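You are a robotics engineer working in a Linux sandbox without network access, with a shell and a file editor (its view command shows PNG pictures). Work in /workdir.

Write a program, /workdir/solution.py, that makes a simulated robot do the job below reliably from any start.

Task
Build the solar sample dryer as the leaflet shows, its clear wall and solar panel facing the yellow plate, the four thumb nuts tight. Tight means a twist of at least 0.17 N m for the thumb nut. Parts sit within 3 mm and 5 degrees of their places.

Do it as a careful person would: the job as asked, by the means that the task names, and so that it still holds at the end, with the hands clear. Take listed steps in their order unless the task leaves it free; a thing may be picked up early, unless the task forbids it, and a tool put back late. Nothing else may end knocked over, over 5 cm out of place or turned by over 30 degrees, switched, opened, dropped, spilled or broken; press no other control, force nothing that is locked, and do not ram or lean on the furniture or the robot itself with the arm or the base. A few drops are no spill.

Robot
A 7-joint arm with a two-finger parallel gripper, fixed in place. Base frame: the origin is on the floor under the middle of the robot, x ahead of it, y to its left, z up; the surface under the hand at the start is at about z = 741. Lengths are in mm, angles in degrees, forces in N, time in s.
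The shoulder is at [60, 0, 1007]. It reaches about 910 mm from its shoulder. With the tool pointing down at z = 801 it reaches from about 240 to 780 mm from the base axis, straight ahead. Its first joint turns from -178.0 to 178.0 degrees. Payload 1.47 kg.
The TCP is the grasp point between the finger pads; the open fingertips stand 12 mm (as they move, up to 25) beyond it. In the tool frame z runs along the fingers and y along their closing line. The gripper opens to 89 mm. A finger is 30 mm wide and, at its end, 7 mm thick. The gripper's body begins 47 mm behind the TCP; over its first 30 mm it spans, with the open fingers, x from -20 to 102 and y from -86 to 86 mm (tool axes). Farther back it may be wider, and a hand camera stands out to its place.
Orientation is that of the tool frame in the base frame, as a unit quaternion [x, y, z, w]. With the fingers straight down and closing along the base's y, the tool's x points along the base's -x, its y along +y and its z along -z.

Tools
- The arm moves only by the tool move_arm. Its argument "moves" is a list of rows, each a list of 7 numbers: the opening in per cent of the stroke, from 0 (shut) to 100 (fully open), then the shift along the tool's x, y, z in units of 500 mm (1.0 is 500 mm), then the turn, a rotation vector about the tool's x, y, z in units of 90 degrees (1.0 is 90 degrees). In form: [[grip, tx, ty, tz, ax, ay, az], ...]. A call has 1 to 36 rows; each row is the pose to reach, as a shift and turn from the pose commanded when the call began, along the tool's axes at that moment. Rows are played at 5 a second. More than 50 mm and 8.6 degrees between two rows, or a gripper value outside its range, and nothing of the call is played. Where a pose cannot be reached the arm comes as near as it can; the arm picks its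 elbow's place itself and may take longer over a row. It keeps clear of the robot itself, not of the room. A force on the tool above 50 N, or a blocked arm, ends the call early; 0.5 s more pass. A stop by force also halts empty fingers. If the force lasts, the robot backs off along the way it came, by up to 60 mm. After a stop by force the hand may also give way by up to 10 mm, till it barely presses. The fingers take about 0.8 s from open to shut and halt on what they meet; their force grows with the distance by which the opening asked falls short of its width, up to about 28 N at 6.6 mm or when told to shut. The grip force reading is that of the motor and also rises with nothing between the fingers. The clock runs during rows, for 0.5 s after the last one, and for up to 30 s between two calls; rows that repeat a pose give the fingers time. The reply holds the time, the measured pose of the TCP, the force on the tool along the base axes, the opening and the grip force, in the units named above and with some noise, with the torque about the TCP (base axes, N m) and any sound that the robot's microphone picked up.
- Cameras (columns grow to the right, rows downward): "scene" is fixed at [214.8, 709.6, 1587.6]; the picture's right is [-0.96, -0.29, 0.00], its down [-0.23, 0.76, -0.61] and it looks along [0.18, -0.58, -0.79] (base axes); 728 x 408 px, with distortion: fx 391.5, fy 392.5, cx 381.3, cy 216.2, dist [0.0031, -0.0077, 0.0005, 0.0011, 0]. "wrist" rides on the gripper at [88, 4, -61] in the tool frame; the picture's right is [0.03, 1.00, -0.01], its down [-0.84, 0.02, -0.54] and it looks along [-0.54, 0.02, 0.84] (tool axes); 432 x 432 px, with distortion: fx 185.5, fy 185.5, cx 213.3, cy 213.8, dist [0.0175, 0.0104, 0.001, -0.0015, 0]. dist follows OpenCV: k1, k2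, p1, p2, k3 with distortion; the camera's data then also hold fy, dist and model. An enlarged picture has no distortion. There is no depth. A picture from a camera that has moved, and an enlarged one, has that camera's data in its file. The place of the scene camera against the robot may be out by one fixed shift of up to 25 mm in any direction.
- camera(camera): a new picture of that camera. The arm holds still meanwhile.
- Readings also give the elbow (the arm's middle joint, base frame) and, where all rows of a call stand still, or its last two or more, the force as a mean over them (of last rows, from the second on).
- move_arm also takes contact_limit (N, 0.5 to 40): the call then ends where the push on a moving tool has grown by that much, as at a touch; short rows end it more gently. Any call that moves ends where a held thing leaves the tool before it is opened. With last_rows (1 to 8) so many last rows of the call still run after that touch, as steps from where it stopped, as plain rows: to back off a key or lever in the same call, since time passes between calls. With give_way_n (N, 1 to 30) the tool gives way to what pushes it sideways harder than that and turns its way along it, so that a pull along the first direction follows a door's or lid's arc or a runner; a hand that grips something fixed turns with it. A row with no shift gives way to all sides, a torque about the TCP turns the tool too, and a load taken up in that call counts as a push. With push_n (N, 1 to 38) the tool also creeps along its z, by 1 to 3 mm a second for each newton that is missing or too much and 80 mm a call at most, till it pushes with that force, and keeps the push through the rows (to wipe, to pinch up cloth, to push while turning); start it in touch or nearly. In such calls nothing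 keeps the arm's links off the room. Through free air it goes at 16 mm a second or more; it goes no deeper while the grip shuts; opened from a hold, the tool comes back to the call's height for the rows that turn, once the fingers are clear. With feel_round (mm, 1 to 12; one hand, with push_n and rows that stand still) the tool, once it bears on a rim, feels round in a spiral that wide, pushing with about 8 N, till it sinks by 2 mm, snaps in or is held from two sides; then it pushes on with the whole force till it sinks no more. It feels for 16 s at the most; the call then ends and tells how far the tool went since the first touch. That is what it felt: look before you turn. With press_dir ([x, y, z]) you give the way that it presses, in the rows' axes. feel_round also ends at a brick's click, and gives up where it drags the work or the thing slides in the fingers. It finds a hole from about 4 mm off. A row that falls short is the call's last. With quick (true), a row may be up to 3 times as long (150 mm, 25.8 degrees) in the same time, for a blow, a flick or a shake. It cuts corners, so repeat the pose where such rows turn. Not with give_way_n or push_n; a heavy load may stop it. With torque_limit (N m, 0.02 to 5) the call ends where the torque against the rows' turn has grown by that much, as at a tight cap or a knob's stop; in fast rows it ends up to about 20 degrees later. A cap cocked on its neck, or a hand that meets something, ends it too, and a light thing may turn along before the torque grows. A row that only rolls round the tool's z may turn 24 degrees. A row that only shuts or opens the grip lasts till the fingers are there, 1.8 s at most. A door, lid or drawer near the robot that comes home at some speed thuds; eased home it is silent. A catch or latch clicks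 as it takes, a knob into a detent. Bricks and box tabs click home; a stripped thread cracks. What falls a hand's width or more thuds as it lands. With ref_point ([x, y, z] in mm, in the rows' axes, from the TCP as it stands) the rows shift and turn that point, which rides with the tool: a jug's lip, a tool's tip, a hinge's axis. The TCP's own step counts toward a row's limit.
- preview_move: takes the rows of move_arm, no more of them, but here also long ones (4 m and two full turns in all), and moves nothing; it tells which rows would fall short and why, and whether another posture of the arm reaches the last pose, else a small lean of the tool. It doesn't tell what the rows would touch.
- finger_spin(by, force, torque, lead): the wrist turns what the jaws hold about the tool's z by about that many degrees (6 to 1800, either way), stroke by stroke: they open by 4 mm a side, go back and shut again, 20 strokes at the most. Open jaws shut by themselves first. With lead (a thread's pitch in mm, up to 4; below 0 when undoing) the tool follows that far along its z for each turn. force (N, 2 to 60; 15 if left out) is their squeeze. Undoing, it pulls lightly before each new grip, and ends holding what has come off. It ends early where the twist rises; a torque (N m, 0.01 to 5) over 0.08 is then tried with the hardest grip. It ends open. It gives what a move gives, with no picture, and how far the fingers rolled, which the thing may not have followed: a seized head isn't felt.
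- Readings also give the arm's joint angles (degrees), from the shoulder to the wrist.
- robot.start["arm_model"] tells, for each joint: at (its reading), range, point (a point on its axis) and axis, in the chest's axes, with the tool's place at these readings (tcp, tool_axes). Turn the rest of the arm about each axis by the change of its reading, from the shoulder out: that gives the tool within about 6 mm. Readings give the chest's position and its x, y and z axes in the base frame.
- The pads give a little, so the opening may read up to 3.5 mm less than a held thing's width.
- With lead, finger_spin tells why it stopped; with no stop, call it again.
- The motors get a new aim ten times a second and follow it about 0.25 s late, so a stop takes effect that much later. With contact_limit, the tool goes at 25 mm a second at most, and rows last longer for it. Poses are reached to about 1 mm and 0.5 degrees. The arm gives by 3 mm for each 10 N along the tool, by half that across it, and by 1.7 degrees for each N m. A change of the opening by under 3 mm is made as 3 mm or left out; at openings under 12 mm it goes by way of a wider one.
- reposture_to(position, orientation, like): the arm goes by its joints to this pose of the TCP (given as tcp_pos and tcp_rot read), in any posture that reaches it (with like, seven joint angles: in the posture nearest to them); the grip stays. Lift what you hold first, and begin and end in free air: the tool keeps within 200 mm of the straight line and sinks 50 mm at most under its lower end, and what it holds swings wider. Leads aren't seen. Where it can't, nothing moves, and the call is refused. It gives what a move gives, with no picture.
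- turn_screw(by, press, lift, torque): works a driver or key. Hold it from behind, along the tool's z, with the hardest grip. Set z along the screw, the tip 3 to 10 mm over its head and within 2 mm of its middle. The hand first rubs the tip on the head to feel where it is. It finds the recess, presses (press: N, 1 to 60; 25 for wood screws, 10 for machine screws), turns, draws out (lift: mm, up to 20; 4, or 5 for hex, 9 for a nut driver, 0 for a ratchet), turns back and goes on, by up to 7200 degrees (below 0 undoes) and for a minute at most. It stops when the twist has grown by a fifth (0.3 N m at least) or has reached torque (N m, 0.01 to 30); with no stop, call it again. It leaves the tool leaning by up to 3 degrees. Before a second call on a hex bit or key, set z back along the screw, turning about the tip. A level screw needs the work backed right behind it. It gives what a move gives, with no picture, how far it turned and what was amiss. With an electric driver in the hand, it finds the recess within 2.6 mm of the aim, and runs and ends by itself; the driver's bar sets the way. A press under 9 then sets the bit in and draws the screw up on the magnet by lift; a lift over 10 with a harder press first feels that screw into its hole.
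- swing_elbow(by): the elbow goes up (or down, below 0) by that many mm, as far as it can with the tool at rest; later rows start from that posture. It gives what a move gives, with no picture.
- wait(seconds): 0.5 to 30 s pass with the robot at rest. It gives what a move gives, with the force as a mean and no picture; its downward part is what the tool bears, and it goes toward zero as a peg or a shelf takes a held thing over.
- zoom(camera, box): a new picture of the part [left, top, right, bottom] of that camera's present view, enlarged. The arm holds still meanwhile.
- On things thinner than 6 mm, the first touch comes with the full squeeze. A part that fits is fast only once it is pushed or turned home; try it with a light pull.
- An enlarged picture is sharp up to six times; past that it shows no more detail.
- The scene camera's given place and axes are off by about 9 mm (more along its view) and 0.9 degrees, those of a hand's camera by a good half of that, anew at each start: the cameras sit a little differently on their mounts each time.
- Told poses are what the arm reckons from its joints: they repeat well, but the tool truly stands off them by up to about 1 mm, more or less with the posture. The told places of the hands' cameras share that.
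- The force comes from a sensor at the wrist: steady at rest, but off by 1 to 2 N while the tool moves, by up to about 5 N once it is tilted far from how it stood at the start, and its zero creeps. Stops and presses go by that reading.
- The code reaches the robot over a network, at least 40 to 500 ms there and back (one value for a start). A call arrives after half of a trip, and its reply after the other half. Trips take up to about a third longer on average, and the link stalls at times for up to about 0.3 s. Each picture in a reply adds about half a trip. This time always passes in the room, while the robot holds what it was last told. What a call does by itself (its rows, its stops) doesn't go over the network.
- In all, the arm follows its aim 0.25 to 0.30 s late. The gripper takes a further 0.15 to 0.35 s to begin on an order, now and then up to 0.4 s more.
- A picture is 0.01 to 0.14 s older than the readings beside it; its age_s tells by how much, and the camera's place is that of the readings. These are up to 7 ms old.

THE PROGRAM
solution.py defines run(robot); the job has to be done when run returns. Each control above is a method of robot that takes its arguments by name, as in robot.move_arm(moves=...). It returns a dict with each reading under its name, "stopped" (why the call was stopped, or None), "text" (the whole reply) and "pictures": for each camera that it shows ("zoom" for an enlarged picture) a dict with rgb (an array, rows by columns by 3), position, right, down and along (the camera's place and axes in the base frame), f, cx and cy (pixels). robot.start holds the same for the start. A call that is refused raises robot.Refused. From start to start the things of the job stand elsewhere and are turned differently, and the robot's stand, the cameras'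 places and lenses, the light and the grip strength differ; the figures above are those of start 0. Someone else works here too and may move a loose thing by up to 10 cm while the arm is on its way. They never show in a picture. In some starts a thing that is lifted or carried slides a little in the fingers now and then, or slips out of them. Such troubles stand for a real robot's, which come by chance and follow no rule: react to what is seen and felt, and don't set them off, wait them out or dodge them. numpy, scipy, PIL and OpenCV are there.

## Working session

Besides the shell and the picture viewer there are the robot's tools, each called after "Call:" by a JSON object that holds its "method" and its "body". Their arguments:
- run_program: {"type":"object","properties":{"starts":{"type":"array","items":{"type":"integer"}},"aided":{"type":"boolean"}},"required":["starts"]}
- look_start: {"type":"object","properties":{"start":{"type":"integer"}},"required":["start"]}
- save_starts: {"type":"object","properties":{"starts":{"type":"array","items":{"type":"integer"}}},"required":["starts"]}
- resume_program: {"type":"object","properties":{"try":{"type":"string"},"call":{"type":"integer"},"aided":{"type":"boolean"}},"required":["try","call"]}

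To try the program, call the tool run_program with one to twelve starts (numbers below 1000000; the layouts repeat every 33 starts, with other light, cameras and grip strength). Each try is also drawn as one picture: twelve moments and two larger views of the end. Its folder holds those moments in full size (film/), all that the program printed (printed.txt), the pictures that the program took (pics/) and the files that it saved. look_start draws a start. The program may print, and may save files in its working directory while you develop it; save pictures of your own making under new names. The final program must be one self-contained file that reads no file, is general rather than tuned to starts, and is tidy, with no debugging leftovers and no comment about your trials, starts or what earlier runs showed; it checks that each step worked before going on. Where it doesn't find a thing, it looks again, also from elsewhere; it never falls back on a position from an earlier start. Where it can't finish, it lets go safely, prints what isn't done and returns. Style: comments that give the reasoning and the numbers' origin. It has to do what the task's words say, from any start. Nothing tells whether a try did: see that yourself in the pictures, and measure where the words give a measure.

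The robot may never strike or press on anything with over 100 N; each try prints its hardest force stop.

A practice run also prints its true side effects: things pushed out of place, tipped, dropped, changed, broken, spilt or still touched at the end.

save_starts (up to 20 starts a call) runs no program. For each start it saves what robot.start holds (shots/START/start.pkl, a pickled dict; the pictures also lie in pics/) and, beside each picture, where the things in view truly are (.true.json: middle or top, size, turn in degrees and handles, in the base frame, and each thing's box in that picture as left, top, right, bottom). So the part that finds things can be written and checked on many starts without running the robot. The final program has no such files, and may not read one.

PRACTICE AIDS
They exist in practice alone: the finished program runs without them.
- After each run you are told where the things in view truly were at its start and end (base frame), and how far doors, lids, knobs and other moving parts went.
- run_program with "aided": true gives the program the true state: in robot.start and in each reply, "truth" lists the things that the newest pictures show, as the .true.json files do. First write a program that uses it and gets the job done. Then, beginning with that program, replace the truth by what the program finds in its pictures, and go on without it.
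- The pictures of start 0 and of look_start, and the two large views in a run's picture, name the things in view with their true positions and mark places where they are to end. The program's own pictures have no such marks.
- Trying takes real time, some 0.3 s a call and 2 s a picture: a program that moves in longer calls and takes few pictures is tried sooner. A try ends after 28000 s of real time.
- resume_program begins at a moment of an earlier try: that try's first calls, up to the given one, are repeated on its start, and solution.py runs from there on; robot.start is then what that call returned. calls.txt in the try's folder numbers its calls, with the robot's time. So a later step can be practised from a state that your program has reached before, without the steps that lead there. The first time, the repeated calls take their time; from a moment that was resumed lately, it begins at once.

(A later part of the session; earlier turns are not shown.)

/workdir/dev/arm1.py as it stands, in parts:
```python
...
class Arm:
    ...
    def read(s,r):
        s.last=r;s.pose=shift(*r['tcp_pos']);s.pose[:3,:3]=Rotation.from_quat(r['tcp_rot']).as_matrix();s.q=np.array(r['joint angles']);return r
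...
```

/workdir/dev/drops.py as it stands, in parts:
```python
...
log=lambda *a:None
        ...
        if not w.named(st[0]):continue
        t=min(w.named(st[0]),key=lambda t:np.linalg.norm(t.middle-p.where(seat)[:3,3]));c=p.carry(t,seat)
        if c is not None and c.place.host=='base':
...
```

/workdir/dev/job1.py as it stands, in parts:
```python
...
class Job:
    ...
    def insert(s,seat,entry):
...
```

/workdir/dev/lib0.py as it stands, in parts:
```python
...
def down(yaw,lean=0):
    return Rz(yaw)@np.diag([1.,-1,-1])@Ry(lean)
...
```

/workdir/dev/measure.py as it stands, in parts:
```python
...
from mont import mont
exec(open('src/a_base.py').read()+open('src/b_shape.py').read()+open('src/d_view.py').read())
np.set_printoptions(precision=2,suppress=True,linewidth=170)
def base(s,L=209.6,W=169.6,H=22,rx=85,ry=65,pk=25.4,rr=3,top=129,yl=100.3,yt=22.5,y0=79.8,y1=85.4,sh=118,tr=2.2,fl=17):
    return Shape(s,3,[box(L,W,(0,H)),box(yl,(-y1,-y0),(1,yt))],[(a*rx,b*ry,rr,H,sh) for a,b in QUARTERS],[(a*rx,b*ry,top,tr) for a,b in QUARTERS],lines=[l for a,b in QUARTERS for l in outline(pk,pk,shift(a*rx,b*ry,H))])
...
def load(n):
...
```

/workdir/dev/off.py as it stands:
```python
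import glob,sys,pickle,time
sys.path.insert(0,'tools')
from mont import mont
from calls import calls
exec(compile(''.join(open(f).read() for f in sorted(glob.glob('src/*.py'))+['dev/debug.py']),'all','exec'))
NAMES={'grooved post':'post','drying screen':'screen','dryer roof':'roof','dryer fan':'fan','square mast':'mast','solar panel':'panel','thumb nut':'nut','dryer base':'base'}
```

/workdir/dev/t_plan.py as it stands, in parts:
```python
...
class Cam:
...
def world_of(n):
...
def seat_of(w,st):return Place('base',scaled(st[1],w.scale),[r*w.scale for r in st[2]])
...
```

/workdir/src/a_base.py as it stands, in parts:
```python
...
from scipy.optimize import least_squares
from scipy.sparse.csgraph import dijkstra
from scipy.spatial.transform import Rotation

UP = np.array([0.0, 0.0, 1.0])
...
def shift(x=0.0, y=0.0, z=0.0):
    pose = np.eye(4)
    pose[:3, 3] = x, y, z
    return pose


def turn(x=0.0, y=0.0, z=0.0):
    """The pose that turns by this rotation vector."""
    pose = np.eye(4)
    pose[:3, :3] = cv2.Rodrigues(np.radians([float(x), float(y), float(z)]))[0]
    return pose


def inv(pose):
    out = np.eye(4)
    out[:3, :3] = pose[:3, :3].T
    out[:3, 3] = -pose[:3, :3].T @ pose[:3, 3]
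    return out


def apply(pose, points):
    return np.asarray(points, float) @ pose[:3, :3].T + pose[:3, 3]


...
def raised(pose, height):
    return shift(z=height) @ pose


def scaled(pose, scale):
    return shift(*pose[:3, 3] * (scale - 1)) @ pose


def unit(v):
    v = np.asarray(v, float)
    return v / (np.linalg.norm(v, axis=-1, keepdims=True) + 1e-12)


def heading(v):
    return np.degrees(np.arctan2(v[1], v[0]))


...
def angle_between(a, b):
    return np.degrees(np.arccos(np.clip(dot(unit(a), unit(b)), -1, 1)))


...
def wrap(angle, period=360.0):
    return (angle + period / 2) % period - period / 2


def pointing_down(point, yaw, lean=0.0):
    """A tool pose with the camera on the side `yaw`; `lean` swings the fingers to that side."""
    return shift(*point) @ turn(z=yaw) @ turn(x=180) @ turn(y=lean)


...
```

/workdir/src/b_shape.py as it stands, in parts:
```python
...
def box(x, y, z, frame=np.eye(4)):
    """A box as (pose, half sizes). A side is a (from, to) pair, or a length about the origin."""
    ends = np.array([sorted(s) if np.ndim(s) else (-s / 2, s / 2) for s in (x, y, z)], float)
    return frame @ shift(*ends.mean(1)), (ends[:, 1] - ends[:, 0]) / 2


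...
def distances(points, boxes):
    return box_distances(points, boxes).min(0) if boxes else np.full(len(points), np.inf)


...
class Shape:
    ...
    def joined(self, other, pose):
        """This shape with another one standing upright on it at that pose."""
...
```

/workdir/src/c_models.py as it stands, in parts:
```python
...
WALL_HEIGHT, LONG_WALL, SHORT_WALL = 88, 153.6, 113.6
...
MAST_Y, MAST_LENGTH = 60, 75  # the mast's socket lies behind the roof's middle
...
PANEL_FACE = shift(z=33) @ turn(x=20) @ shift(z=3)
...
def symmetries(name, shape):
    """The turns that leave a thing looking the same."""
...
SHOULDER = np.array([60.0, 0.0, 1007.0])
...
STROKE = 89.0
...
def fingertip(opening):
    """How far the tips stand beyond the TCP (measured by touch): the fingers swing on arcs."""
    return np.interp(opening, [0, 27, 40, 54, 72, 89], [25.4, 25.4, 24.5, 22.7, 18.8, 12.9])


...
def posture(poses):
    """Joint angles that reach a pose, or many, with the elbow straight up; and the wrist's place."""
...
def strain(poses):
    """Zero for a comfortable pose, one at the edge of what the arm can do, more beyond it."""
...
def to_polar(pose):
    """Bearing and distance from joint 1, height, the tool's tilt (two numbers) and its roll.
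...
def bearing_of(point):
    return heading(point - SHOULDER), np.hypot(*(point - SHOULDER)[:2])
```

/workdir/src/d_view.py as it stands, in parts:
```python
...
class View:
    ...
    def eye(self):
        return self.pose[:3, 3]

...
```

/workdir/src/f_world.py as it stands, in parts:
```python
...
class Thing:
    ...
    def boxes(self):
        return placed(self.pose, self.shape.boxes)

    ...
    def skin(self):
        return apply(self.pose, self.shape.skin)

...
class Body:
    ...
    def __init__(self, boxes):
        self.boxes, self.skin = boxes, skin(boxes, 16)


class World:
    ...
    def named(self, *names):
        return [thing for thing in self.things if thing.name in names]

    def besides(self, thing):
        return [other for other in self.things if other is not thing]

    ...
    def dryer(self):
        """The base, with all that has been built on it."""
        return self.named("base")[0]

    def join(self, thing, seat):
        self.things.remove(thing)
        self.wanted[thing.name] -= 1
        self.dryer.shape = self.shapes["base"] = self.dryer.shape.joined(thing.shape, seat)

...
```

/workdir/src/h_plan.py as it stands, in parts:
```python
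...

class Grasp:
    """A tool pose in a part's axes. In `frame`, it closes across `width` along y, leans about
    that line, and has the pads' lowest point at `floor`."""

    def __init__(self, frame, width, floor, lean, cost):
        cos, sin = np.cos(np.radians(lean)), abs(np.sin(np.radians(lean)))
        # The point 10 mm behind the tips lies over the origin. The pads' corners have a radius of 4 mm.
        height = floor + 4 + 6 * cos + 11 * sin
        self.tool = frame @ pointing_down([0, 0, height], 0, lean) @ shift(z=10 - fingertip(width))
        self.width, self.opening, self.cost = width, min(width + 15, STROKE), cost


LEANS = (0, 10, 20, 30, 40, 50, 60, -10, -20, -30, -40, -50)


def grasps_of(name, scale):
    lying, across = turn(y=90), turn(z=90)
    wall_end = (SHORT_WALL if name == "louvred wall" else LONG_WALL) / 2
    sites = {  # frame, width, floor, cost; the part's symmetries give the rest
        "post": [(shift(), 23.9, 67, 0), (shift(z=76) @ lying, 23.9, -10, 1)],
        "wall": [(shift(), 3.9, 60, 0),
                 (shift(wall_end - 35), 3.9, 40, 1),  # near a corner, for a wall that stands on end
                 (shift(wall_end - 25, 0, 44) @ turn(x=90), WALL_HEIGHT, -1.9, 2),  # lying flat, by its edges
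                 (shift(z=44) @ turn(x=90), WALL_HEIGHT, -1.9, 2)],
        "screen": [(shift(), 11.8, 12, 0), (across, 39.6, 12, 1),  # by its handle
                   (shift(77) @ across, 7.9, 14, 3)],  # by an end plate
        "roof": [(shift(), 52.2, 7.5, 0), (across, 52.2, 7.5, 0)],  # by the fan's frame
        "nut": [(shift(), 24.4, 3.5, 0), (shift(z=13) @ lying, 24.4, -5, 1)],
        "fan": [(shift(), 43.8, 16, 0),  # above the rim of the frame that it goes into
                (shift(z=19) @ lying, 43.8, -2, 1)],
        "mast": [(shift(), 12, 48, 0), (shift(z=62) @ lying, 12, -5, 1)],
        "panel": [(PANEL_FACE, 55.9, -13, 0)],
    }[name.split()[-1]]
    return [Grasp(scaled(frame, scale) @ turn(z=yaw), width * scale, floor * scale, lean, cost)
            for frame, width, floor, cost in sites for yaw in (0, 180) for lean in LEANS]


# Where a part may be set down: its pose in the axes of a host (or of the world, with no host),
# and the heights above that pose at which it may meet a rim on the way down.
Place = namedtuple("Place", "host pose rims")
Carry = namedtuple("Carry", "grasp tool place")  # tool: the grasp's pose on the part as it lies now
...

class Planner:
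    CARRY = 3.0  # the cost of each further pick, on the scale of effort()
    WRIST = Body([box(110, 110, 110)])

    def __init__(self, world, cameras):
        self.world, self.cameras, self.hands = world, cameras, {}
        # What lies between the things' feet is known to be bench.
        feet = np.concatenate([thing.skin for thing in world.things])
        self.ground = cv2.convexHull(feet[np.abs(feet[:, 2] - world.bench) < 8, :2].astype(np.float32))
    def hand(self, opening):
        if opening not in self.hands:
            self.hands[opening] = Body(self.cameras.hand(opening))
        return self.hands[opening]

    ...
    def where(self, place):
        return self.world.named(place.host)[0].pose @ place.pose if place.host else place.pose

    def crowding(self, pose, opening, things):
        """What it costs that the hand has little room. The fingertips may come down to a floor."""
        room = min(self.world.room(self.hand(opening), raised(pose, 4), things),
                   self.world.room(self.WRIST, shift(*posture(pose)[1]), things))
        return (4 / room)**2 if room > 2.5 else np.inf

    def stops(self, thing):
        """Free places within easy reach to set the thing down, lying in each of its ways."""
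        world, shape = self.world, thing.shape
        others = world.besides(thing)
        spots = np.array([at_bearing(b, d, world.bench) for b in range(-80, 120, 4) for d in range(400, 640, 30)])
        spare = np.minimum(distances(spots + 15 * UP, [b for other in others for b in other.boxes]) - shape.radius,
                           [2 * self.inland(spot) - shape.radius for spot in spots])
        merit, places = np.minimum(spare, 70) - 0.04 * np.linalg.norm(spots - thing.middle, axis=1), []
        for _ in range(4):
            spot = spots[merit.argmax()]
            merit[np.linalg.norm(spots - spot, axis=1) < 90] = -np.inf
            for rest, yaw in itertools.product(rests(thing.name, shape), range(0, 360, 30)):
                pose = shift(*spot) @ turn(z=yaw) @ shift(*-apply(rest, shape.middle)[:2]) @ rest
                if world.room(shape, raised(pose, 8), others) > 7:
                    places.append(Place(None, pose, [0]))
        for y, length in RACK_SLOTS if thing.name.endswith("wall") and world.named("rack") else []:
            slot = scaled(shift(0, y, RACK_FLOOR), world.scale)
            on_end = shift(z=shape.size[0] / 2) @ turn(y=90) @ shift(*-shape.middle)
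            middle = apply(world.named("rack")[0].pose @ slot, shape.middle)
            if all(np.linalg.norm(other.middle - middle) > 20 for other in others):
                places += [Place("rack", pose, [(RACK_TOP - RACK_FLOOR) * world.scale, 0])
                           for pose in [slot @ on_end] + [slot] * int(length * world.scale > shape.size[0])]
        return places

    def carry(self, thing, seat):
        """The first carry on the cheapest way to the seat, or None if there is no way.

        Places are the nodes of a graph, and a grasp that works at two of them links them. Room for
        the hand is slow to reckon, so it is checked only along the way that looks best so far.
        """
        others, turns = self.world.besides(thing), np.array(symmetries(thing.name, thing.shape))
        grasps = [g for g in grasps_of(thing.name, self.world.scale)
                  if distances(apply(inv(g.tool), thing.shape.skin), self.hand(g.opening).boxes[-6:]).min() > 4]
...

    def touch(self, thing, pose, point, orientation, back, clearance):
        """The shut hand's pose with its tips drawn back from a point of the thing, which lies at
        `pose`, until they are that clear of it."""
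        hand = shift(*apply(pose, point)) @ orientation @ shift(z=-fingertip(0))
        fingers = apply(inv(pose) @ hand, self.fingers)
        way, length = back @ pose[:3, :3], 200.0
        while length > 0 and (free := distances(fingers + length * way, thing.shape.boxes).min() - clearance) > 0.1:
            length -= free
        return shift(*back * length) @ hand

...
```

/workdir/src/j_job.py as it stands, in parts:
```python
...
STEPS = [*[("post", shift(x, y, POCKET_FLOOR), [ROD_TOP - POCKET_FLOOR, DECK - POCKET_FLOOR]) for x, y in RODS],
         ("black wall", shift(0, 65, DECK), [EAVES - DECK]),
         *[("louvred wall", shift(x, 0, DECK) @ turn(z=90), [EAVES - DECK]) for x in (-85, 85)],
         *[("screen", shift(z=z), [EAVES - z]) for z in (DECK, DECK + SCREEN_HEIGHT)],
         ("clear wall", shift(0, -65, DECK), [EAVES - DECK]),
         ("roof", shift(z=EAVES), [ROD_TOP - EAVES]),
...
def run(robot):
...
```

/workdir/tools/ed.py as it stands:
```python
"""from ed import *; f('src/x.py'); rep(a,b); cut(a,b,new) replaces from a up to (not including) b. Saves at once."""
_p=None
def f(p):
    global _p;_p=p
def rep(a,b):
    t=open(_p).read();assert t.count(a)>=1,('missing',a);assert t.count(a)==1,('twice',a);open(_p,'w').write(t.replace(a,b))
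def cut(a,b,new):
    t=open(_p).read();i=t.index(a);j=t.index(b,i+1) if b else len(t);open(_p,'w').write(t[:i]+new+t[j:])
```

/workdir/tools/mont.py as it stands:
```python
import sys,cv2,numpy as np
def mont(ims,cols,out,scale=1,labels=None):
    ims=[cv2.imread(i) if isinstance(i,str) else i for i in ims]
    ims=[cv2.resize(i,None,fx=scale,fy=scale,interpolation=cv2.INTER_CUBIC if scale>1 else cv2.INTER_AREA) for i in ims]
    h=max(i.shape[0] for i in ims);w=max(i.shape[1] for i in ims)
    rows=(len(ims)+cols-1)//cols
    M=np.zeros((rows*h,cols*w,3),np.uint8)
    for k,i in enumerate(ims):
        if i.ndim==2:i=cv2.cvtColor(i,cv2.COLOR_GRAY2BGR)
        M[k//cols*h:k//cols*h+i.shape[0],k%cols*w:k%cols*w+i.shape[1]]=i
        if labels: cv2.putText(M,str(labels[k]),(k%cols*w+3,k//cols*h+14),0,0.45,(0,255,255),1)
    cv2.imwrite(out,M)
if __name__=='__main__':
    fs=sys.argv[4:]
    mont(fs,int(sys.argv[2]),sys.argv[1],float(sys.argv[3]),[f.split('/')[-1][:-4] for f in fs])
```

```bash
cd /workdir && PYTHONPATH=tools python - <<'E'
from ed import *
f('src/h_plan.py')
cut('class Grasp:','class Planner:','''class Grasp:
    """A tool pose in a part's axes. In `frame`, it closes across `width` along y, leans about
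    that line, and has the pads' lowest point at `floor`."""

    def __init__(self, frame, width, floor, lean, cost=0):
        cos, sin = np.cos(np.radians(lean)), abs(np.sin(np.radians(lean)))
        # The point 10 mm behind the tips lies over the origin. The pads' corners have a radius of 4 mm.
        height = floor + 4 + 6 * cos + 11 * sin
        self.tool = frame @ pointing_down([0, 0, height], 0, lean) @ shift(z=10 - fingertip(width))
        self.width, self.cost = width, cost


# Down on the bench, the camera lets the hand lean by 35 degrees to one side and the cable box by
# 55 to the other: just enough for a quarter turn.
LEANS = (0, 10, -10, 20, -20, 28, -28, 35, -35, 45, -45, 55, -55)


def grasps_of(name, scale):
    lying, flat, across = turn(y=90), turn(x=90), turn(z=90)
    end = (SHORT_WALL if name == "louvred wall" else LONG_WALL) / 2
    sites = {  # frame, width, floor, cost; the part's symmetries give the rest
        "post": [(shift(), 23.9, 67, 0), (shift(z=76) @ lying, 23.9, -10, 1),
                 (shift(z=90) @ lying, 23.9, -3, 2), (shift(z=52) @ lying, 23.9, -3, 2)],
        "wall": [(shift(), 3.9, 60, 0), (shift(end - 35), 3.9, 48, 1), (shift(end - 10), 3.9, 68, 2),
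                 (shift(0, 0, 44) @ lying, 3.9, end - 24, 2),
                 *[(shift(x, 0, 44) @ flat, WALL_HEIGHT, floor, cost)  # by its edges
                   for x in (0, end - 35, end - 12) for floor, cost in ((-7, 3), (-1.9, 4))]],
        "screen": [(shift(), 11.8, 12, 0), (across, 39.6, 12, 1),  # by its handle
                   (shift(77) @ across, 7.9, 14, 3), (shift(77, 0, 32) @ across @ lying, 7.9, 30, 4),
                   (shift(y=48), 5.8, 4.5, 4)],  # by an end plate or a rail
        "roof": [(shift(), 52.2, 7.5, 0), (across, 52.2, 7.5, 0),  # by the fan's frame
                 (shift(y=MAST_Y), 20.9, 7.5, 4), (shift(y=MAST_Y) @ across, 20.9, 7.5, 4)],
        "nut": [(shift(), 24.4, 3.5, 0), (shift(z=16) @ lying, 24.4, -10, 1),
                (shift(z=-3) @ lying, 24.4, -15, 1)],
        "fan": [(shift(), 43.8, 16, 0),  # above the rim of the frame that it goes into
                (shift(z=19) @ lying, 43.8, -2, 1), (shift(z=9) @ lying, 43.8, -2, 1)],
        "mast": [(shift(), 12, 48, 0), (shift(z=62) @ lying, 12, -5, 1), (shift(z=42) @ lying, 12, -5, 2)],
        "panel": [(PANEL_FACE, 55.9, -13, 0), *[(PANEL_FACE @ shift(x), 55.9, -8, 2) for x in (-38, 0, 38)],
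                  (shift(z=8) @ across @ turn(y=-135), 19, -10, 3)],  # by its socket
    }[name.split()[-1]]
    return [Grasp(scaled(frame, scale) @ turn(z=yaw), width * scale, floor * scale, lean, cost)
            for frame, width, floor, cost in sites for yaw in (0, 180) for lean in LEANS]


# Where a part may be set down: its pose in the axes of a host (or of the world, with no host),
# and the heights above that pose at which it may meet a rim on the way down.
Place = namedtuple("Place", "host pose rims")
# tool: the grasp's pose on the part as it lies now. openings: to take it, and to let it go.
Carry = namedtuple("Carry", "tool width openings place")


def effort(poses, rise):
    """What it costs to work at these tool poses, and to rise from them; infinite out of reach."""
    lean = angle_between(poses[..., :3, 2], -UP)
    costs, steep = np.full(lean.shape, np.inf), lean < 70
    worst = np.maximum(strain(poses[steep]), strain(raised(poses[steep], rise)))
    roll = posture(poses[steep])[0][6]
    costs[steep] = np.where(worst < 0.97, worst**2 + (lean[steep] / 35)**2 + (roll / 200)**2, np.inf)
    return costs


''')
cut('    def crowding(','    def stops(','''    def crowding(self, pose, opening, things):
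        """What it costs that the hand has little room. The fingertips may come down to a floor."""
        room = min(self.world.room(self.hand(opening), raised(pose, 3), things),
                   self.world.room(self.WRIST, shift(*posture(pose)[1]), things))
        return (3 / room)**2 if room > 1.5 else np.inf

    def opening_for(self, pose, width, things):
        """The cost of opening the fingers round a part, and how far they open: less where it is tight."""
        for play, cost in ((15, 0), (6, 2)):
            opening = min(width + play, STROKE)
            cost += self.crowding(pose, opening, things)
            if cost < 3:
                break
        return cost, opening

    def grasps(self, thing):
        """The grasps that keep the thing clear of the hand's body, and their poses on each of its turns."""
        grasps = [g for g in grasps_of(thing.name, self.world.scale)
                  if distances(apply(inv(g.tool), thing.shape.skin), self.hand(STROKE).boxes[-6:]).min() > 4]
        return grasps, np.array([np.array(symmetries(thing.name, thing.shape)) @ g.tool for g in grasps])

    def rough_costs(self, grasps, poses, rise):
        """The costs (grasp, turn) of gripping at these poses, with only the bench in the way."""
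        lows = np.array([(p[:, 2] @ self.hand(g.width).corners).min(1) for g, p in zip(grasps, poses)])
        costs, clear = np.full(lows.shape, np.inf), lows > self.world.bench - 1.5
        costs[clear] = effort(poses[clear], rise)
        return costs + np.array([[grasp.cost / 2] for grasp in grasps])

''')
cut('    def carry(','    def touch(','''    def carry(self, thing, goals):
        """The first carry on the cheapest way to one of the goals, or None if there is no way.

        Places are the nodes of a graph, and a grasp that works at two of them links them. Room for
        the hand is slow to reckon, so it is checked only along the way that looks best so far.
        """
        others, turns = self.world.besides(thing), symmetries(thing.name, thing.shape)
        grasps, tools = self.grasps(thing)
        places = [Place(None, thing.pose, [0]), *goals, *self.stops(thing)]
        # Over the bench, a part may be let go a few millimetres early, if the fingers touch first.
        poses = [[self.where(place) for place in places],
                 [raised(self.where(place), 0 if place.host else 5) for place in places]]
        costs = np.array([[self.rough_costs(grasps, pose @ tools, place.rims[0] + 25)
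                           for pose, place in zip(some, places)] for some in poses])
        openings = {}  # by (take or put, place, grasp, turn)
        while True:
            take, put = costs.min(3)
            total, came = np.r_[0, np.full(len(places) - 1, np.inf)], []
            for _ in range(4):  # at most so many carries
                held = total[:, None] + take
                arrived = held.min(0) + put + self.CARRY
                came.append((held.argmin(0), arrived.argmin(1)))
                total = np.r_[0, arrived.min(1)[1:]]
            node, uses = 1 + total[1:1 + len(goals)].argmin(), []
            if total[node] == np.inf:
                return None
            while node:
                sources, by = came.pop()
                g = by[node]
                uses = [(k, n, g, costs[k, n, g].argmin()) for k, n in enumerate((sources[g], node))] + uses
                node = sources[g]
            if all(use in openings for use in uses):
                (_, _, g, first), (_, n, _, second) = uses[:2]
                log("plan", thing.name, [(int(n), int(g), round(costs[k, n, g, s], 1), to_polar(poses[k][n] @ tools[g, s]).round()) for k, n, g, s in uses])  #DBG
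                place = places[n]._replace(pose=places[n].pose @ turns[second] @ inv(turns[first]))
                return Carry(tools[g, first], grasps[g].width, [openings[use] for use in uses[:2]], place)
            for use in set(uses) - set(openings):
                k, n, g, s = use
                cost, openings[use] = self.opening_for(poses[k][n] @ tools[g, s], grasps[g].width, others)
                costs[use] += cost

''')
f('src/f_world.py')
rep('''        self.boxes, self.skin = boxes, skin(boxes, 16)
''','''        self.boxes, self.skin = boxes, skin(boxes, 16)
        self.corners = np.insert(skin(boxes, 1000), 3, 1, axis=1).T
''')
f('src/a_base.py')
rep('from scipy.sparse.csgraph import dijkstra\n','')
E
cat > dev/t_rec.py <<'E'
"""t_rec.py kinds(comma|all) part nparts: can the planner recover the toy drops?"""
import sys;A=sys.argv[1:];sys.argv=['a','x']
exec(open('dev/t_plan.py').read().split("if __name__")[0])
from collections import Counter
D=pickle.load(open('data/drops.pkl','rb'))
def case(i):
    n,k,th,P=D[i];w=world_of(n);base=w.dryer
    for st in STEPS[:k]:base.shape=base.shape.joined(w.shapes[st[0]],scaled(st[1],w.scale))
    w.things=[base]+[Thing(a,w.shapes[a],b) for a,b in th if a!='base'];p=Planner(world_of(n),Cam());p.world=w
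    t=Thing(STEPS[k][0],w.shapes[STEPS[k][0]],P);w.things.append(t);return w,p,t,seat_of(w,STEPS[k])
def draw(w,t,hand=None,name='v/case.png',sz=420):
    ims=[]
    for e in ([0,-1,900],unit((t.middle-SHOULDER)*[1,1,0])@turn(z=130)[:3,:3]*700+[0,0,450]):
        e=t.middle+e;z=unit(t.middle-e);x=unit(np.cross(z,UP));y=np.cross(z,x);im=np.full((sz,sz,3),235,np.uint8);F=[]
        for bs,c in [(o.boxes,(60,60,230) if o is t else (150,160,150)) for o in w.things]+[(hand or [],(230,150,60))]+[([box(120,120,(700,1000),shift(60))],(90,90,90))]:
            for fr,h in bs:
                for ax in range(3):
                    for s in(-1,1):
                        a,u,v=np.roll(np.eye(3),-ax,0);nu,nv=(int(np.ceil(q@h/12)) for q in(u,v))
                        if fr[:3,ax]*s@(e-apply(fr,s*a*h))<0:continue
                        for i in range(nu):
                            for j in range(nv):
                                q=apply(fr,[(s*a+(2*(i+i2)/nu-1)*u+(2*(j+j2)/nv-1)*v)*h for i2,j2 in((0,0),(1,0),(1,1),(0,1))])-e
                                F.append((-(q@z).mean(),np.c_[q@x,q@y]/(q@z)[:,None]*sz*2.2+sz/2,np.array(c)*(.7+.3*fr[:3,ax]*s@unit([.3,.5,1]))))
        for d,q,c in sorted(F,key=lambda f:f[0]):
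            if d<-100:cv2.fillConvexPoly(im,q.round().astype(np.int32),c.tolist())
        ims.append(im)
    cv2.imwrite(name,np.hstack(ims))
if __name__=='__main__':
  C={};L=[];log=lambda *a:L.append(a)
  for i in range(int(A[1]),len(D),int(A[2])):
    kind=STEPS[D[i][1]][0].split()[-1]
    if A[0]!='all' and kind not in A[0].split(','):continue
    w,p,t,seat=case(i);t0=time.time();L.clear();c=p.carry(t,[seat]);r=len(L[0][2])//2 if c else 'none'
    if c is None or time.time()-t0>15:print(i,t.name,r,'r%.0f tilt %.0f low %.0f'%(bearing_of(t.middle)[1],angle_between(t.pose[:3,2],UP),t.skin[:,2].min()-w.bench),'%.0fs'%(time.time()-t0),flush=True)
    C.setdefault(kind,Counter())[r]+=1
  for k,c in C.items():print(k,dict(c))
E
sed -i 's/p.carry(t,seat)/p.carry(t,[seat])/' dev/t_plan.py dev/drops.py
export OMP_NUM_THREADS=1 OPENBLAS_NUM_THREADS=1; (timeout 560 python dev/t_rec.py all 0 4 > v/r0.txt 2>&1 &  timeout 560 python dev/t_rec.py all 3 4 > v/r1.txt 2>&1; wait); cat v/r0.txt v/r1.txt
```

```text
8 black wall none r570 tilt 106 low -0 0s
28 panel none r655 tilt 160 low -0 1s
72 louvred wall none r631 tilt 53 low 20 5s
104 screen none r342 tilt 180 low -0 0s
132 louvred wall none r670 tilt 105 low -0 0s
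148 panel none r701 tilt 160 low -0 1s
224 screen none r571 tilt 173 low -0 1s
248 black wall none r695 tilt 25 low 20 2s
256 screen none r470 tilt 180 low -0 0s
296 panel none r743 tilt 66 low -0 1s
308 louvred wall none r476 tilt 24 low 19 1s
452 louvred wall none r566 tilt 72 low -0 0s
528 panel none r567 tilt 160 low -0 1s
post {1: 34, 2: 6}
wall {'none': 6, 2: 11, 1: 14, 3: 7, 4: 2}
screen {1: 17, 'none': 3}
roof {1: 10}
fan {1: 9, 2: 1}
panel {'none': 4, 1: 4}
nut {1: 10}
mast {2: 4, 1: 6}
11 louvred wall none r494 tilt 24 low 19 3s
99 black wall none r552 tilt 90 low 21 1s
147 mast none r607 tilt 90 low 110 3s
239 panel none r747 tilt 160 low -0 1s
263 nut none r440 tilt 0 low -0 6s
363 black wall none r586 tilt 106 low -0 0s
411 panel none r622 tilt 66 low -0 1s
455 louvred wall none r571 tilt 90 low 19 0s
559 panel none r655 tilt 53 low -0 1s
post {1: 29, 2: 11}
wall {'none': 4, 1: 19, 2: 9, 3: 7, 4: 1}
screen {1: 19, 2: 1}
nut {1: 8, 'none': 1, 2: 1}
mast {1: 9, 'none': 1}
roof {1: 10}
fan {1: 10}
panel {1: 4, 'none': 3}
```

```bash
cd /workdir && cat > dev/t_draw.py <<'E'
import sys;I=sys.argv[1:];sys.argv=['a']
exec(open('dev/t_rec.py').read().split("if __name__=='__main__':\n  C")[0])
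fs=[]
for i in map(int,I):
    w,p,t,seat=case(i);fs.append(f'v/c{i}.png');draw(w,t,None,fs[-1],300)
import subprocess;subprocess.run(['python','tools/mont.py','v/a.jpg','3','1']+fs)
E
python dev/t_draw.py 8 72 132 248 308 452 11 99 363 455 147 263
```

```text
(no output)
```

View /workdir/v/a.jpg

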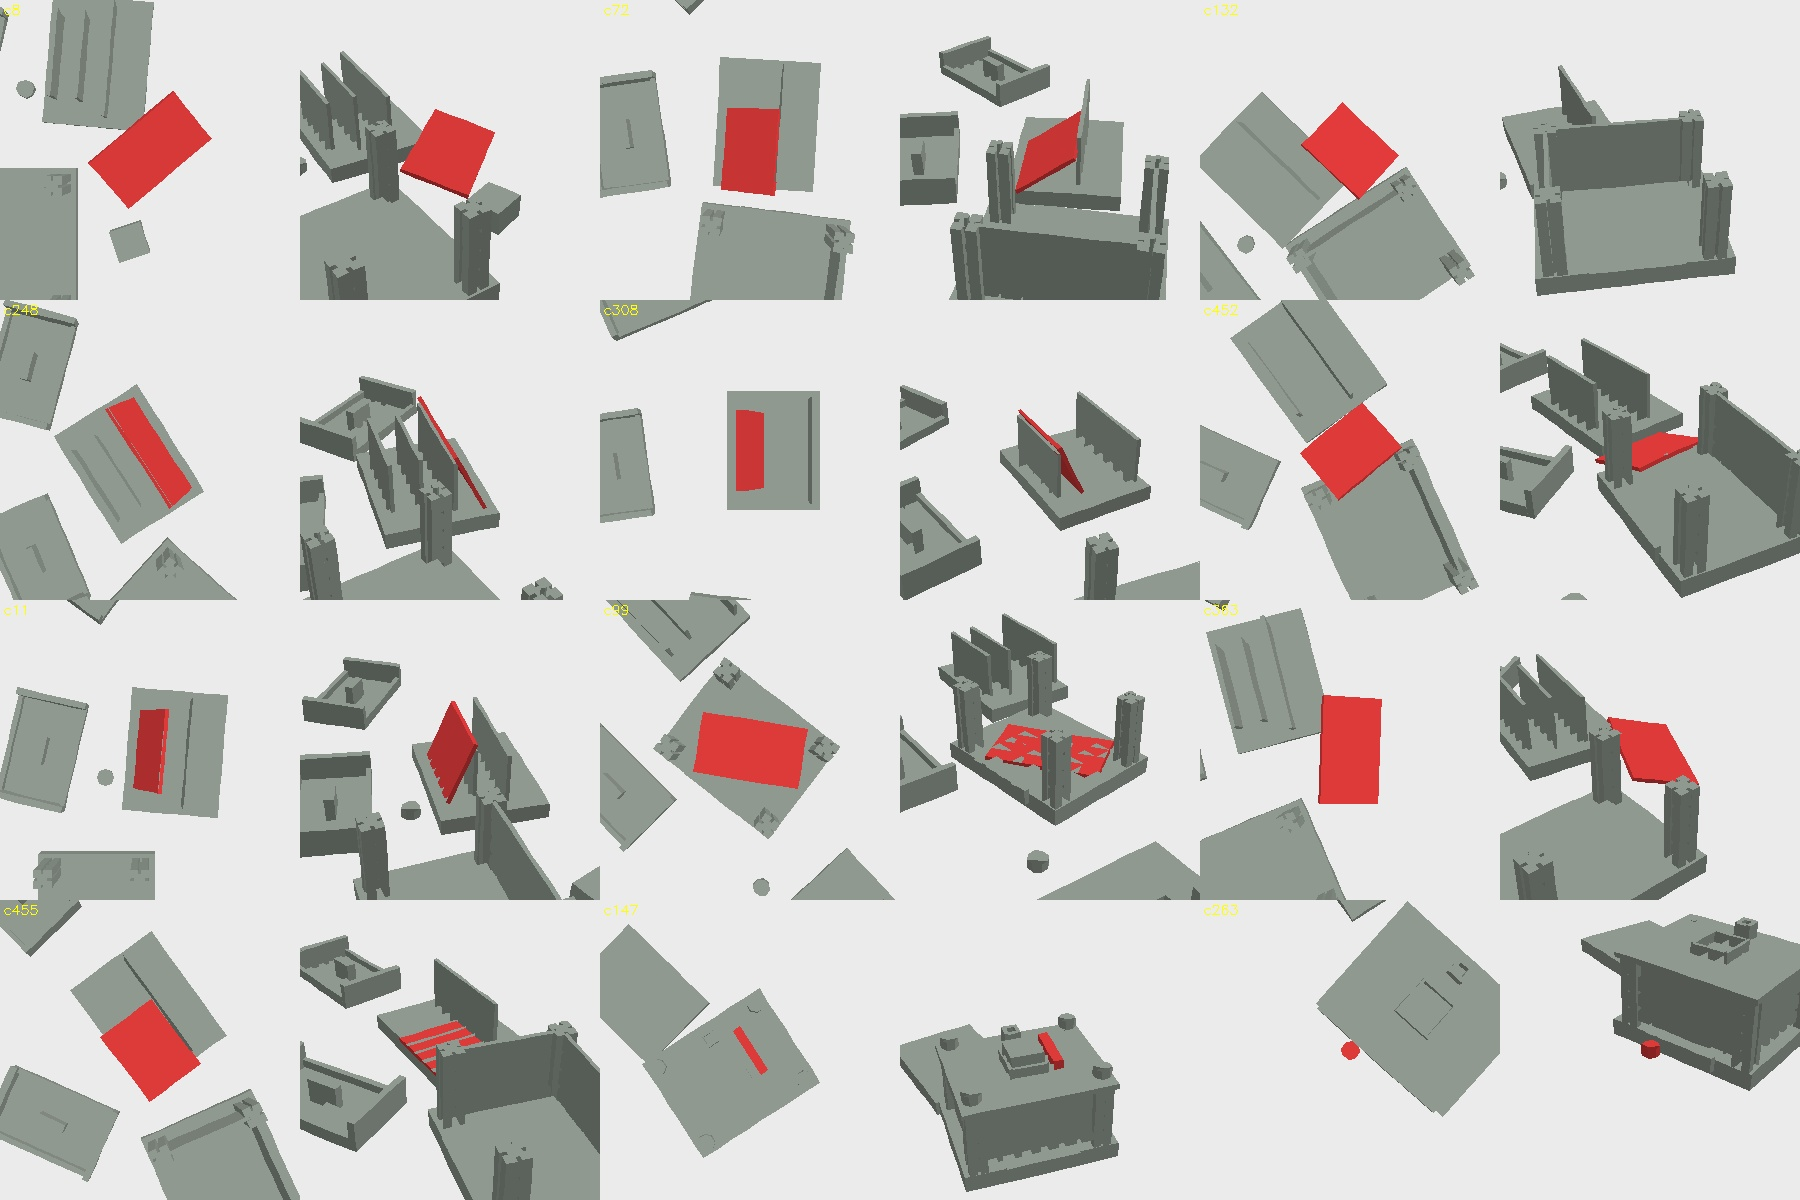

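```bash
cd /workdir && export OMP_NUM_THREADS=1 OPENBLAS_NUM_THREADS=1; (timeout 560 python dev/t_plan.py as 0 1 2 3 4 5 6 7 8 9 > v/r0.txt 2>&1 &  timeout 560 python dev/t_plan.py as 10 11 12 13 14 15 16 17 18 19 > v/r1.txt 2>&1; wait); cat v/r0.txt v/r1.txt | tr '\n' ' ' | sed 's/==/\n==/g; s/array//g; s/  */ /g' | grep -v '^== [0-9]* $'
```

```text
== 8 panel tilt 67 shove (([ -3., 778., 805., -0., 20., -29.]), ([ -4., 745., 787.])) 1s 
== 9 panel tilt 0 [(0, 10, 3.2), (1, 10, 2.0)] 1s 
== 10 Traceback (most recent call last): File "/workdir/dev/t_plan.py", line 33, in <module> s=p.shove(t);print(t.name,'tilt %.0f'%angle_between(pose[:3,2],UP),'shove',s and (to_polar(s[0]).round(),to_polar(s[-1])[:3].round()),'%.0fs'%(time.time()-t0)) File "all", line 1442, in shove File "all", line 1442, in <genexpr> AttributeError: 'Grasp' object has no attribute 'opening' 
```

```bash
cd /workdir && python - <<'E'
import sys; sys.argv=['a','x']
exec(open('dev/t_plan.py').read().split("if __name__")[0])
for n in range(20):
    w=world_of(n);p=Planner(w,Cam())
    for st in STEPS[:-1]:
        if w.named(st[0]):w.join(w.named(st[0])[0],seat_of(w,st).pose)
    if not w.named('panel'):continue
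    t=w.named('panel')[0];L=[];log=lambda *a:L.append(a);c=p.carry(t,[seat_of(w,STEPS[-1])]);b,d=bearing_of(t.middle);b2,d2=bearing_of(w.dryer.middle)
    print(n,'r%.0f rel %.0f z %.0f'%(d,wrap(heading(t.pose[:3,0])-b),t.pose[2,3]-w.bench),'bench',w.bench,'base r%.0f rel %.0f'%(d2,wrap(heading(w.dryer.pose[:3,0])-b2)),c and [(u[0],u[1],float(u[2]),u[3][3:].tolist()) for u in L[0][2]])
E
```

```text
0 r643 rel -129 z 0 bench 741.0 base r392 rel -79 [(0, 13, 0.4, [-13.0, 15.0, -50.0]), (1, 13, 0.6, [3.0, 20.0, -99.0])]
1 r724 rel -98 z 0 bench 741.0 base r526 rel -80 [(0, 0, 0.6, [-3.0, 20.0, 98.0]), (1, 0, 0.5, [3.0, 20.0, 81.0])]
2 r479 rel -143 z 0 bench 749.0 base r552 rel 145 [(0, 13, 0.4, [-16.0, 12.0, -36.0]), (1, 13, 0.4, [-17.0, -10.0, 30.0])]
3 r770 rel -140 z 0 bench 746.0 base r551 rel -87 [(0, 14, 0.6, [-9.0, 21.0, -42.0]), (1, 14, 0.7, [11.0, 19.0, -95.0])]
4 r701 rel 11 z 0 bench 749.0 base r566 rel -21 [(0, 1, 0.6, [21.0, 6.0, -10.0]), (1, 1, 0.4, [13.0, 18.0, 28.0])]
5 r730 rel 132 z 0 bench 746.0 base r462 rel -87 [(0, 8, 2.2, [-38.0, 11.0, -138.0]), (1, 8, 1.3, [37.0, 15.0, 80.0])]
6 r603 rel -138 z 0 bench 744.0 base r427 rel -100 [(0, 13, 0.4, [-15.0, 13.0, -42.0]), (1, 13, 0.5, [-3.0, 20.0, -81.0])]
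7 r844 rel -130 z 0 bench 745.0 base r632 rel -155 [(0, 18, 2.0, [10.0, 32.0, -55.0]), (1, 18, 1.1, [-2.0, 34.0, -34.0])]
8 r790 rel -62 z -5 bench 744.0 base r541 rel -77 None
9 r782 rel 138 z 0 bench 734.0 base r529 rel -96 [(0, 10, 3.2, [-43.0, 23.0, -146.0]), (1, 10, 2.0, [44.0, 20.0, 87.0])]
10 r720 rel 72 z 0 bench 731.0 base r510 rel -163 None
11 r807 rel 45 z 0 bench 734.0 base r475 rel -86 [(0, 37, 4.7, [50.0, 27.0, -38.0]), (1, 37, 4.6, [-56.0, 12.0, 102.0])]
12 r673 rel 103 z 0 bench 734.0 base r415 rel -165 None
13 r675 rel -113 z 0 bench 735.0 base r422 rel -80 [(0, 13, 0.4, [-8.0, 18.0, -67.0]), (1, 13, 0.6, [3.0, 20.0, -99.0])]
14 r677 rel -19 z 0 bench 733.0 base r452 rel -96 [(0, 0, 0.4, [19.0, 6.0, 19.0]), (1, 0, 0.6, [-2.0, 20.0, 95.0])]
15 r853 rel 24 z 0 bench 743.0 base r552 rel -90 [(0, 49, 3.9, [34.0, 35.0, 163.0]), (1, 49, 3.0, [-47.0, 12.0, -77.0])]
16 r738 rel -44 z -6 bench 741.0 base r519 rel -101 None
17 r718 rel -130 z 0 bench 741.0 base r525 rel 3 [(0, 2, 1.0, [-5.0, 22.0, 129.0]), (1, 2, 0.4, [20.0, -9.0, 1.0])]
18 r709 rel -110 z 0 bench 742.0 base r402 rel 5 [(0, 0, 0.7, [-7.0, 19.0, 110.0]), (1, 0, 0.4, [20.0, 1.0, 2.0])]
19 r681 rel -129 z 0 bench 744.0 base r440 rel -85 [(0, 13, 0.4, [-13.0, 15.0, -50.0]), (1, 13, 0.6, [2.0, 20.0, -95.0])]
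```

```bash
cd /workdir && python - <<'E'
import sys; sys.argv=['a','x']
exec(open('dev/t_plan.py').read().split("if __name")[0])
D=pickle.load(open('data/drops.pkl','rb'))
print([P[2,:3].round(2).tolist() for n,k,th,P in D if k==17])
s=pickle.load(open('shots/0/start.pkl','rb'));am=s['arm_model'];print([j['range'] for j in (am['joints'] if isinstance(am,dict) else am)] if 'joints' in am else str(am)[:900])
E
```

```text
[[0.0, 0.34, -0.94], [0.41, -0.0, 0.91], [0.0, -0.91, 0.41], [-0.0, 0.0, 1.0], [-0.0, 0.0, 1.0], [-0.0, 0.0, 1.0], [0.0, 0.8, 0.61], [-0.41, -0.0, 0.91], [0.0, 0.34, -0.94], [-0.21, -0.8, 0.56], [-0.0, 0.0, 1.0], [-0.57, -0.28, 0.77], [0.57, -0.28, 0.77], [0.0, 0.0, 1.0], [0.0, 0.0, 1.0], [0.0, 0.34, -0.94], [-0.0, -0.91, 0.41], [-0.41, -0.0, 0.91], [0.0, 0.79, 0.61], [-0.0, -0.91, 0.41], [-0.0, -0.0, 1.0], [-0.0, 0.34, -0.94], [-0.57, -0.28, 0.77], [0.57, -0.28, 0.77], [-0.0, 0.34, -0.94], [-0.0, 0.34, -0.94], [0.57, -0.28, 0.77], [-0.0, 0.79, 0.61], [0.57, -0.28, 0.77], [-0.57, -0.28, 0.77]]
{'at': [94.95, -43.72, -58.4, 123.36, -36.3, 84.48, -130.75], 'range': [[-175.0, 175.0], [-116.0, 118.0], [-175.0, 175.0], [-3.0, 181.0], [-175.0, 175.0], [-95.0, 178.0], [-175.0, 175.0]], 'point': [[60.0, 0.0, 0.0], [60.0, 0.0, 0.0], [77.5, -201.7, 211.8], [120.3, -178.1, 230.8], [381.1, 55.2, 260.5], [381.1, 55.2, 260.5], [430.8, 112.9, 163.5]], 'axis': [[0.0, 0.0, 1.0], [-0.9963, -0.0862, 0.0], [0.0596, -0.6885, 0.7228], [-0.5751, 0.5681, 0.5886], [0.6487, 0.7551, -0.095], [-0.7586, 0.6515, -0.0009], [0.0015, 0.0003, -1.0]], 'slides': [False, False, False, False, False, False, False], 'tcp': [431.0, 112.9, 13.8], 'tool_axes': [[-1.0, -0.0016, -0.0015], [-0.0016, 1.0, 0.0003], [0.0015, 0.0003, -1.0]]}
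```

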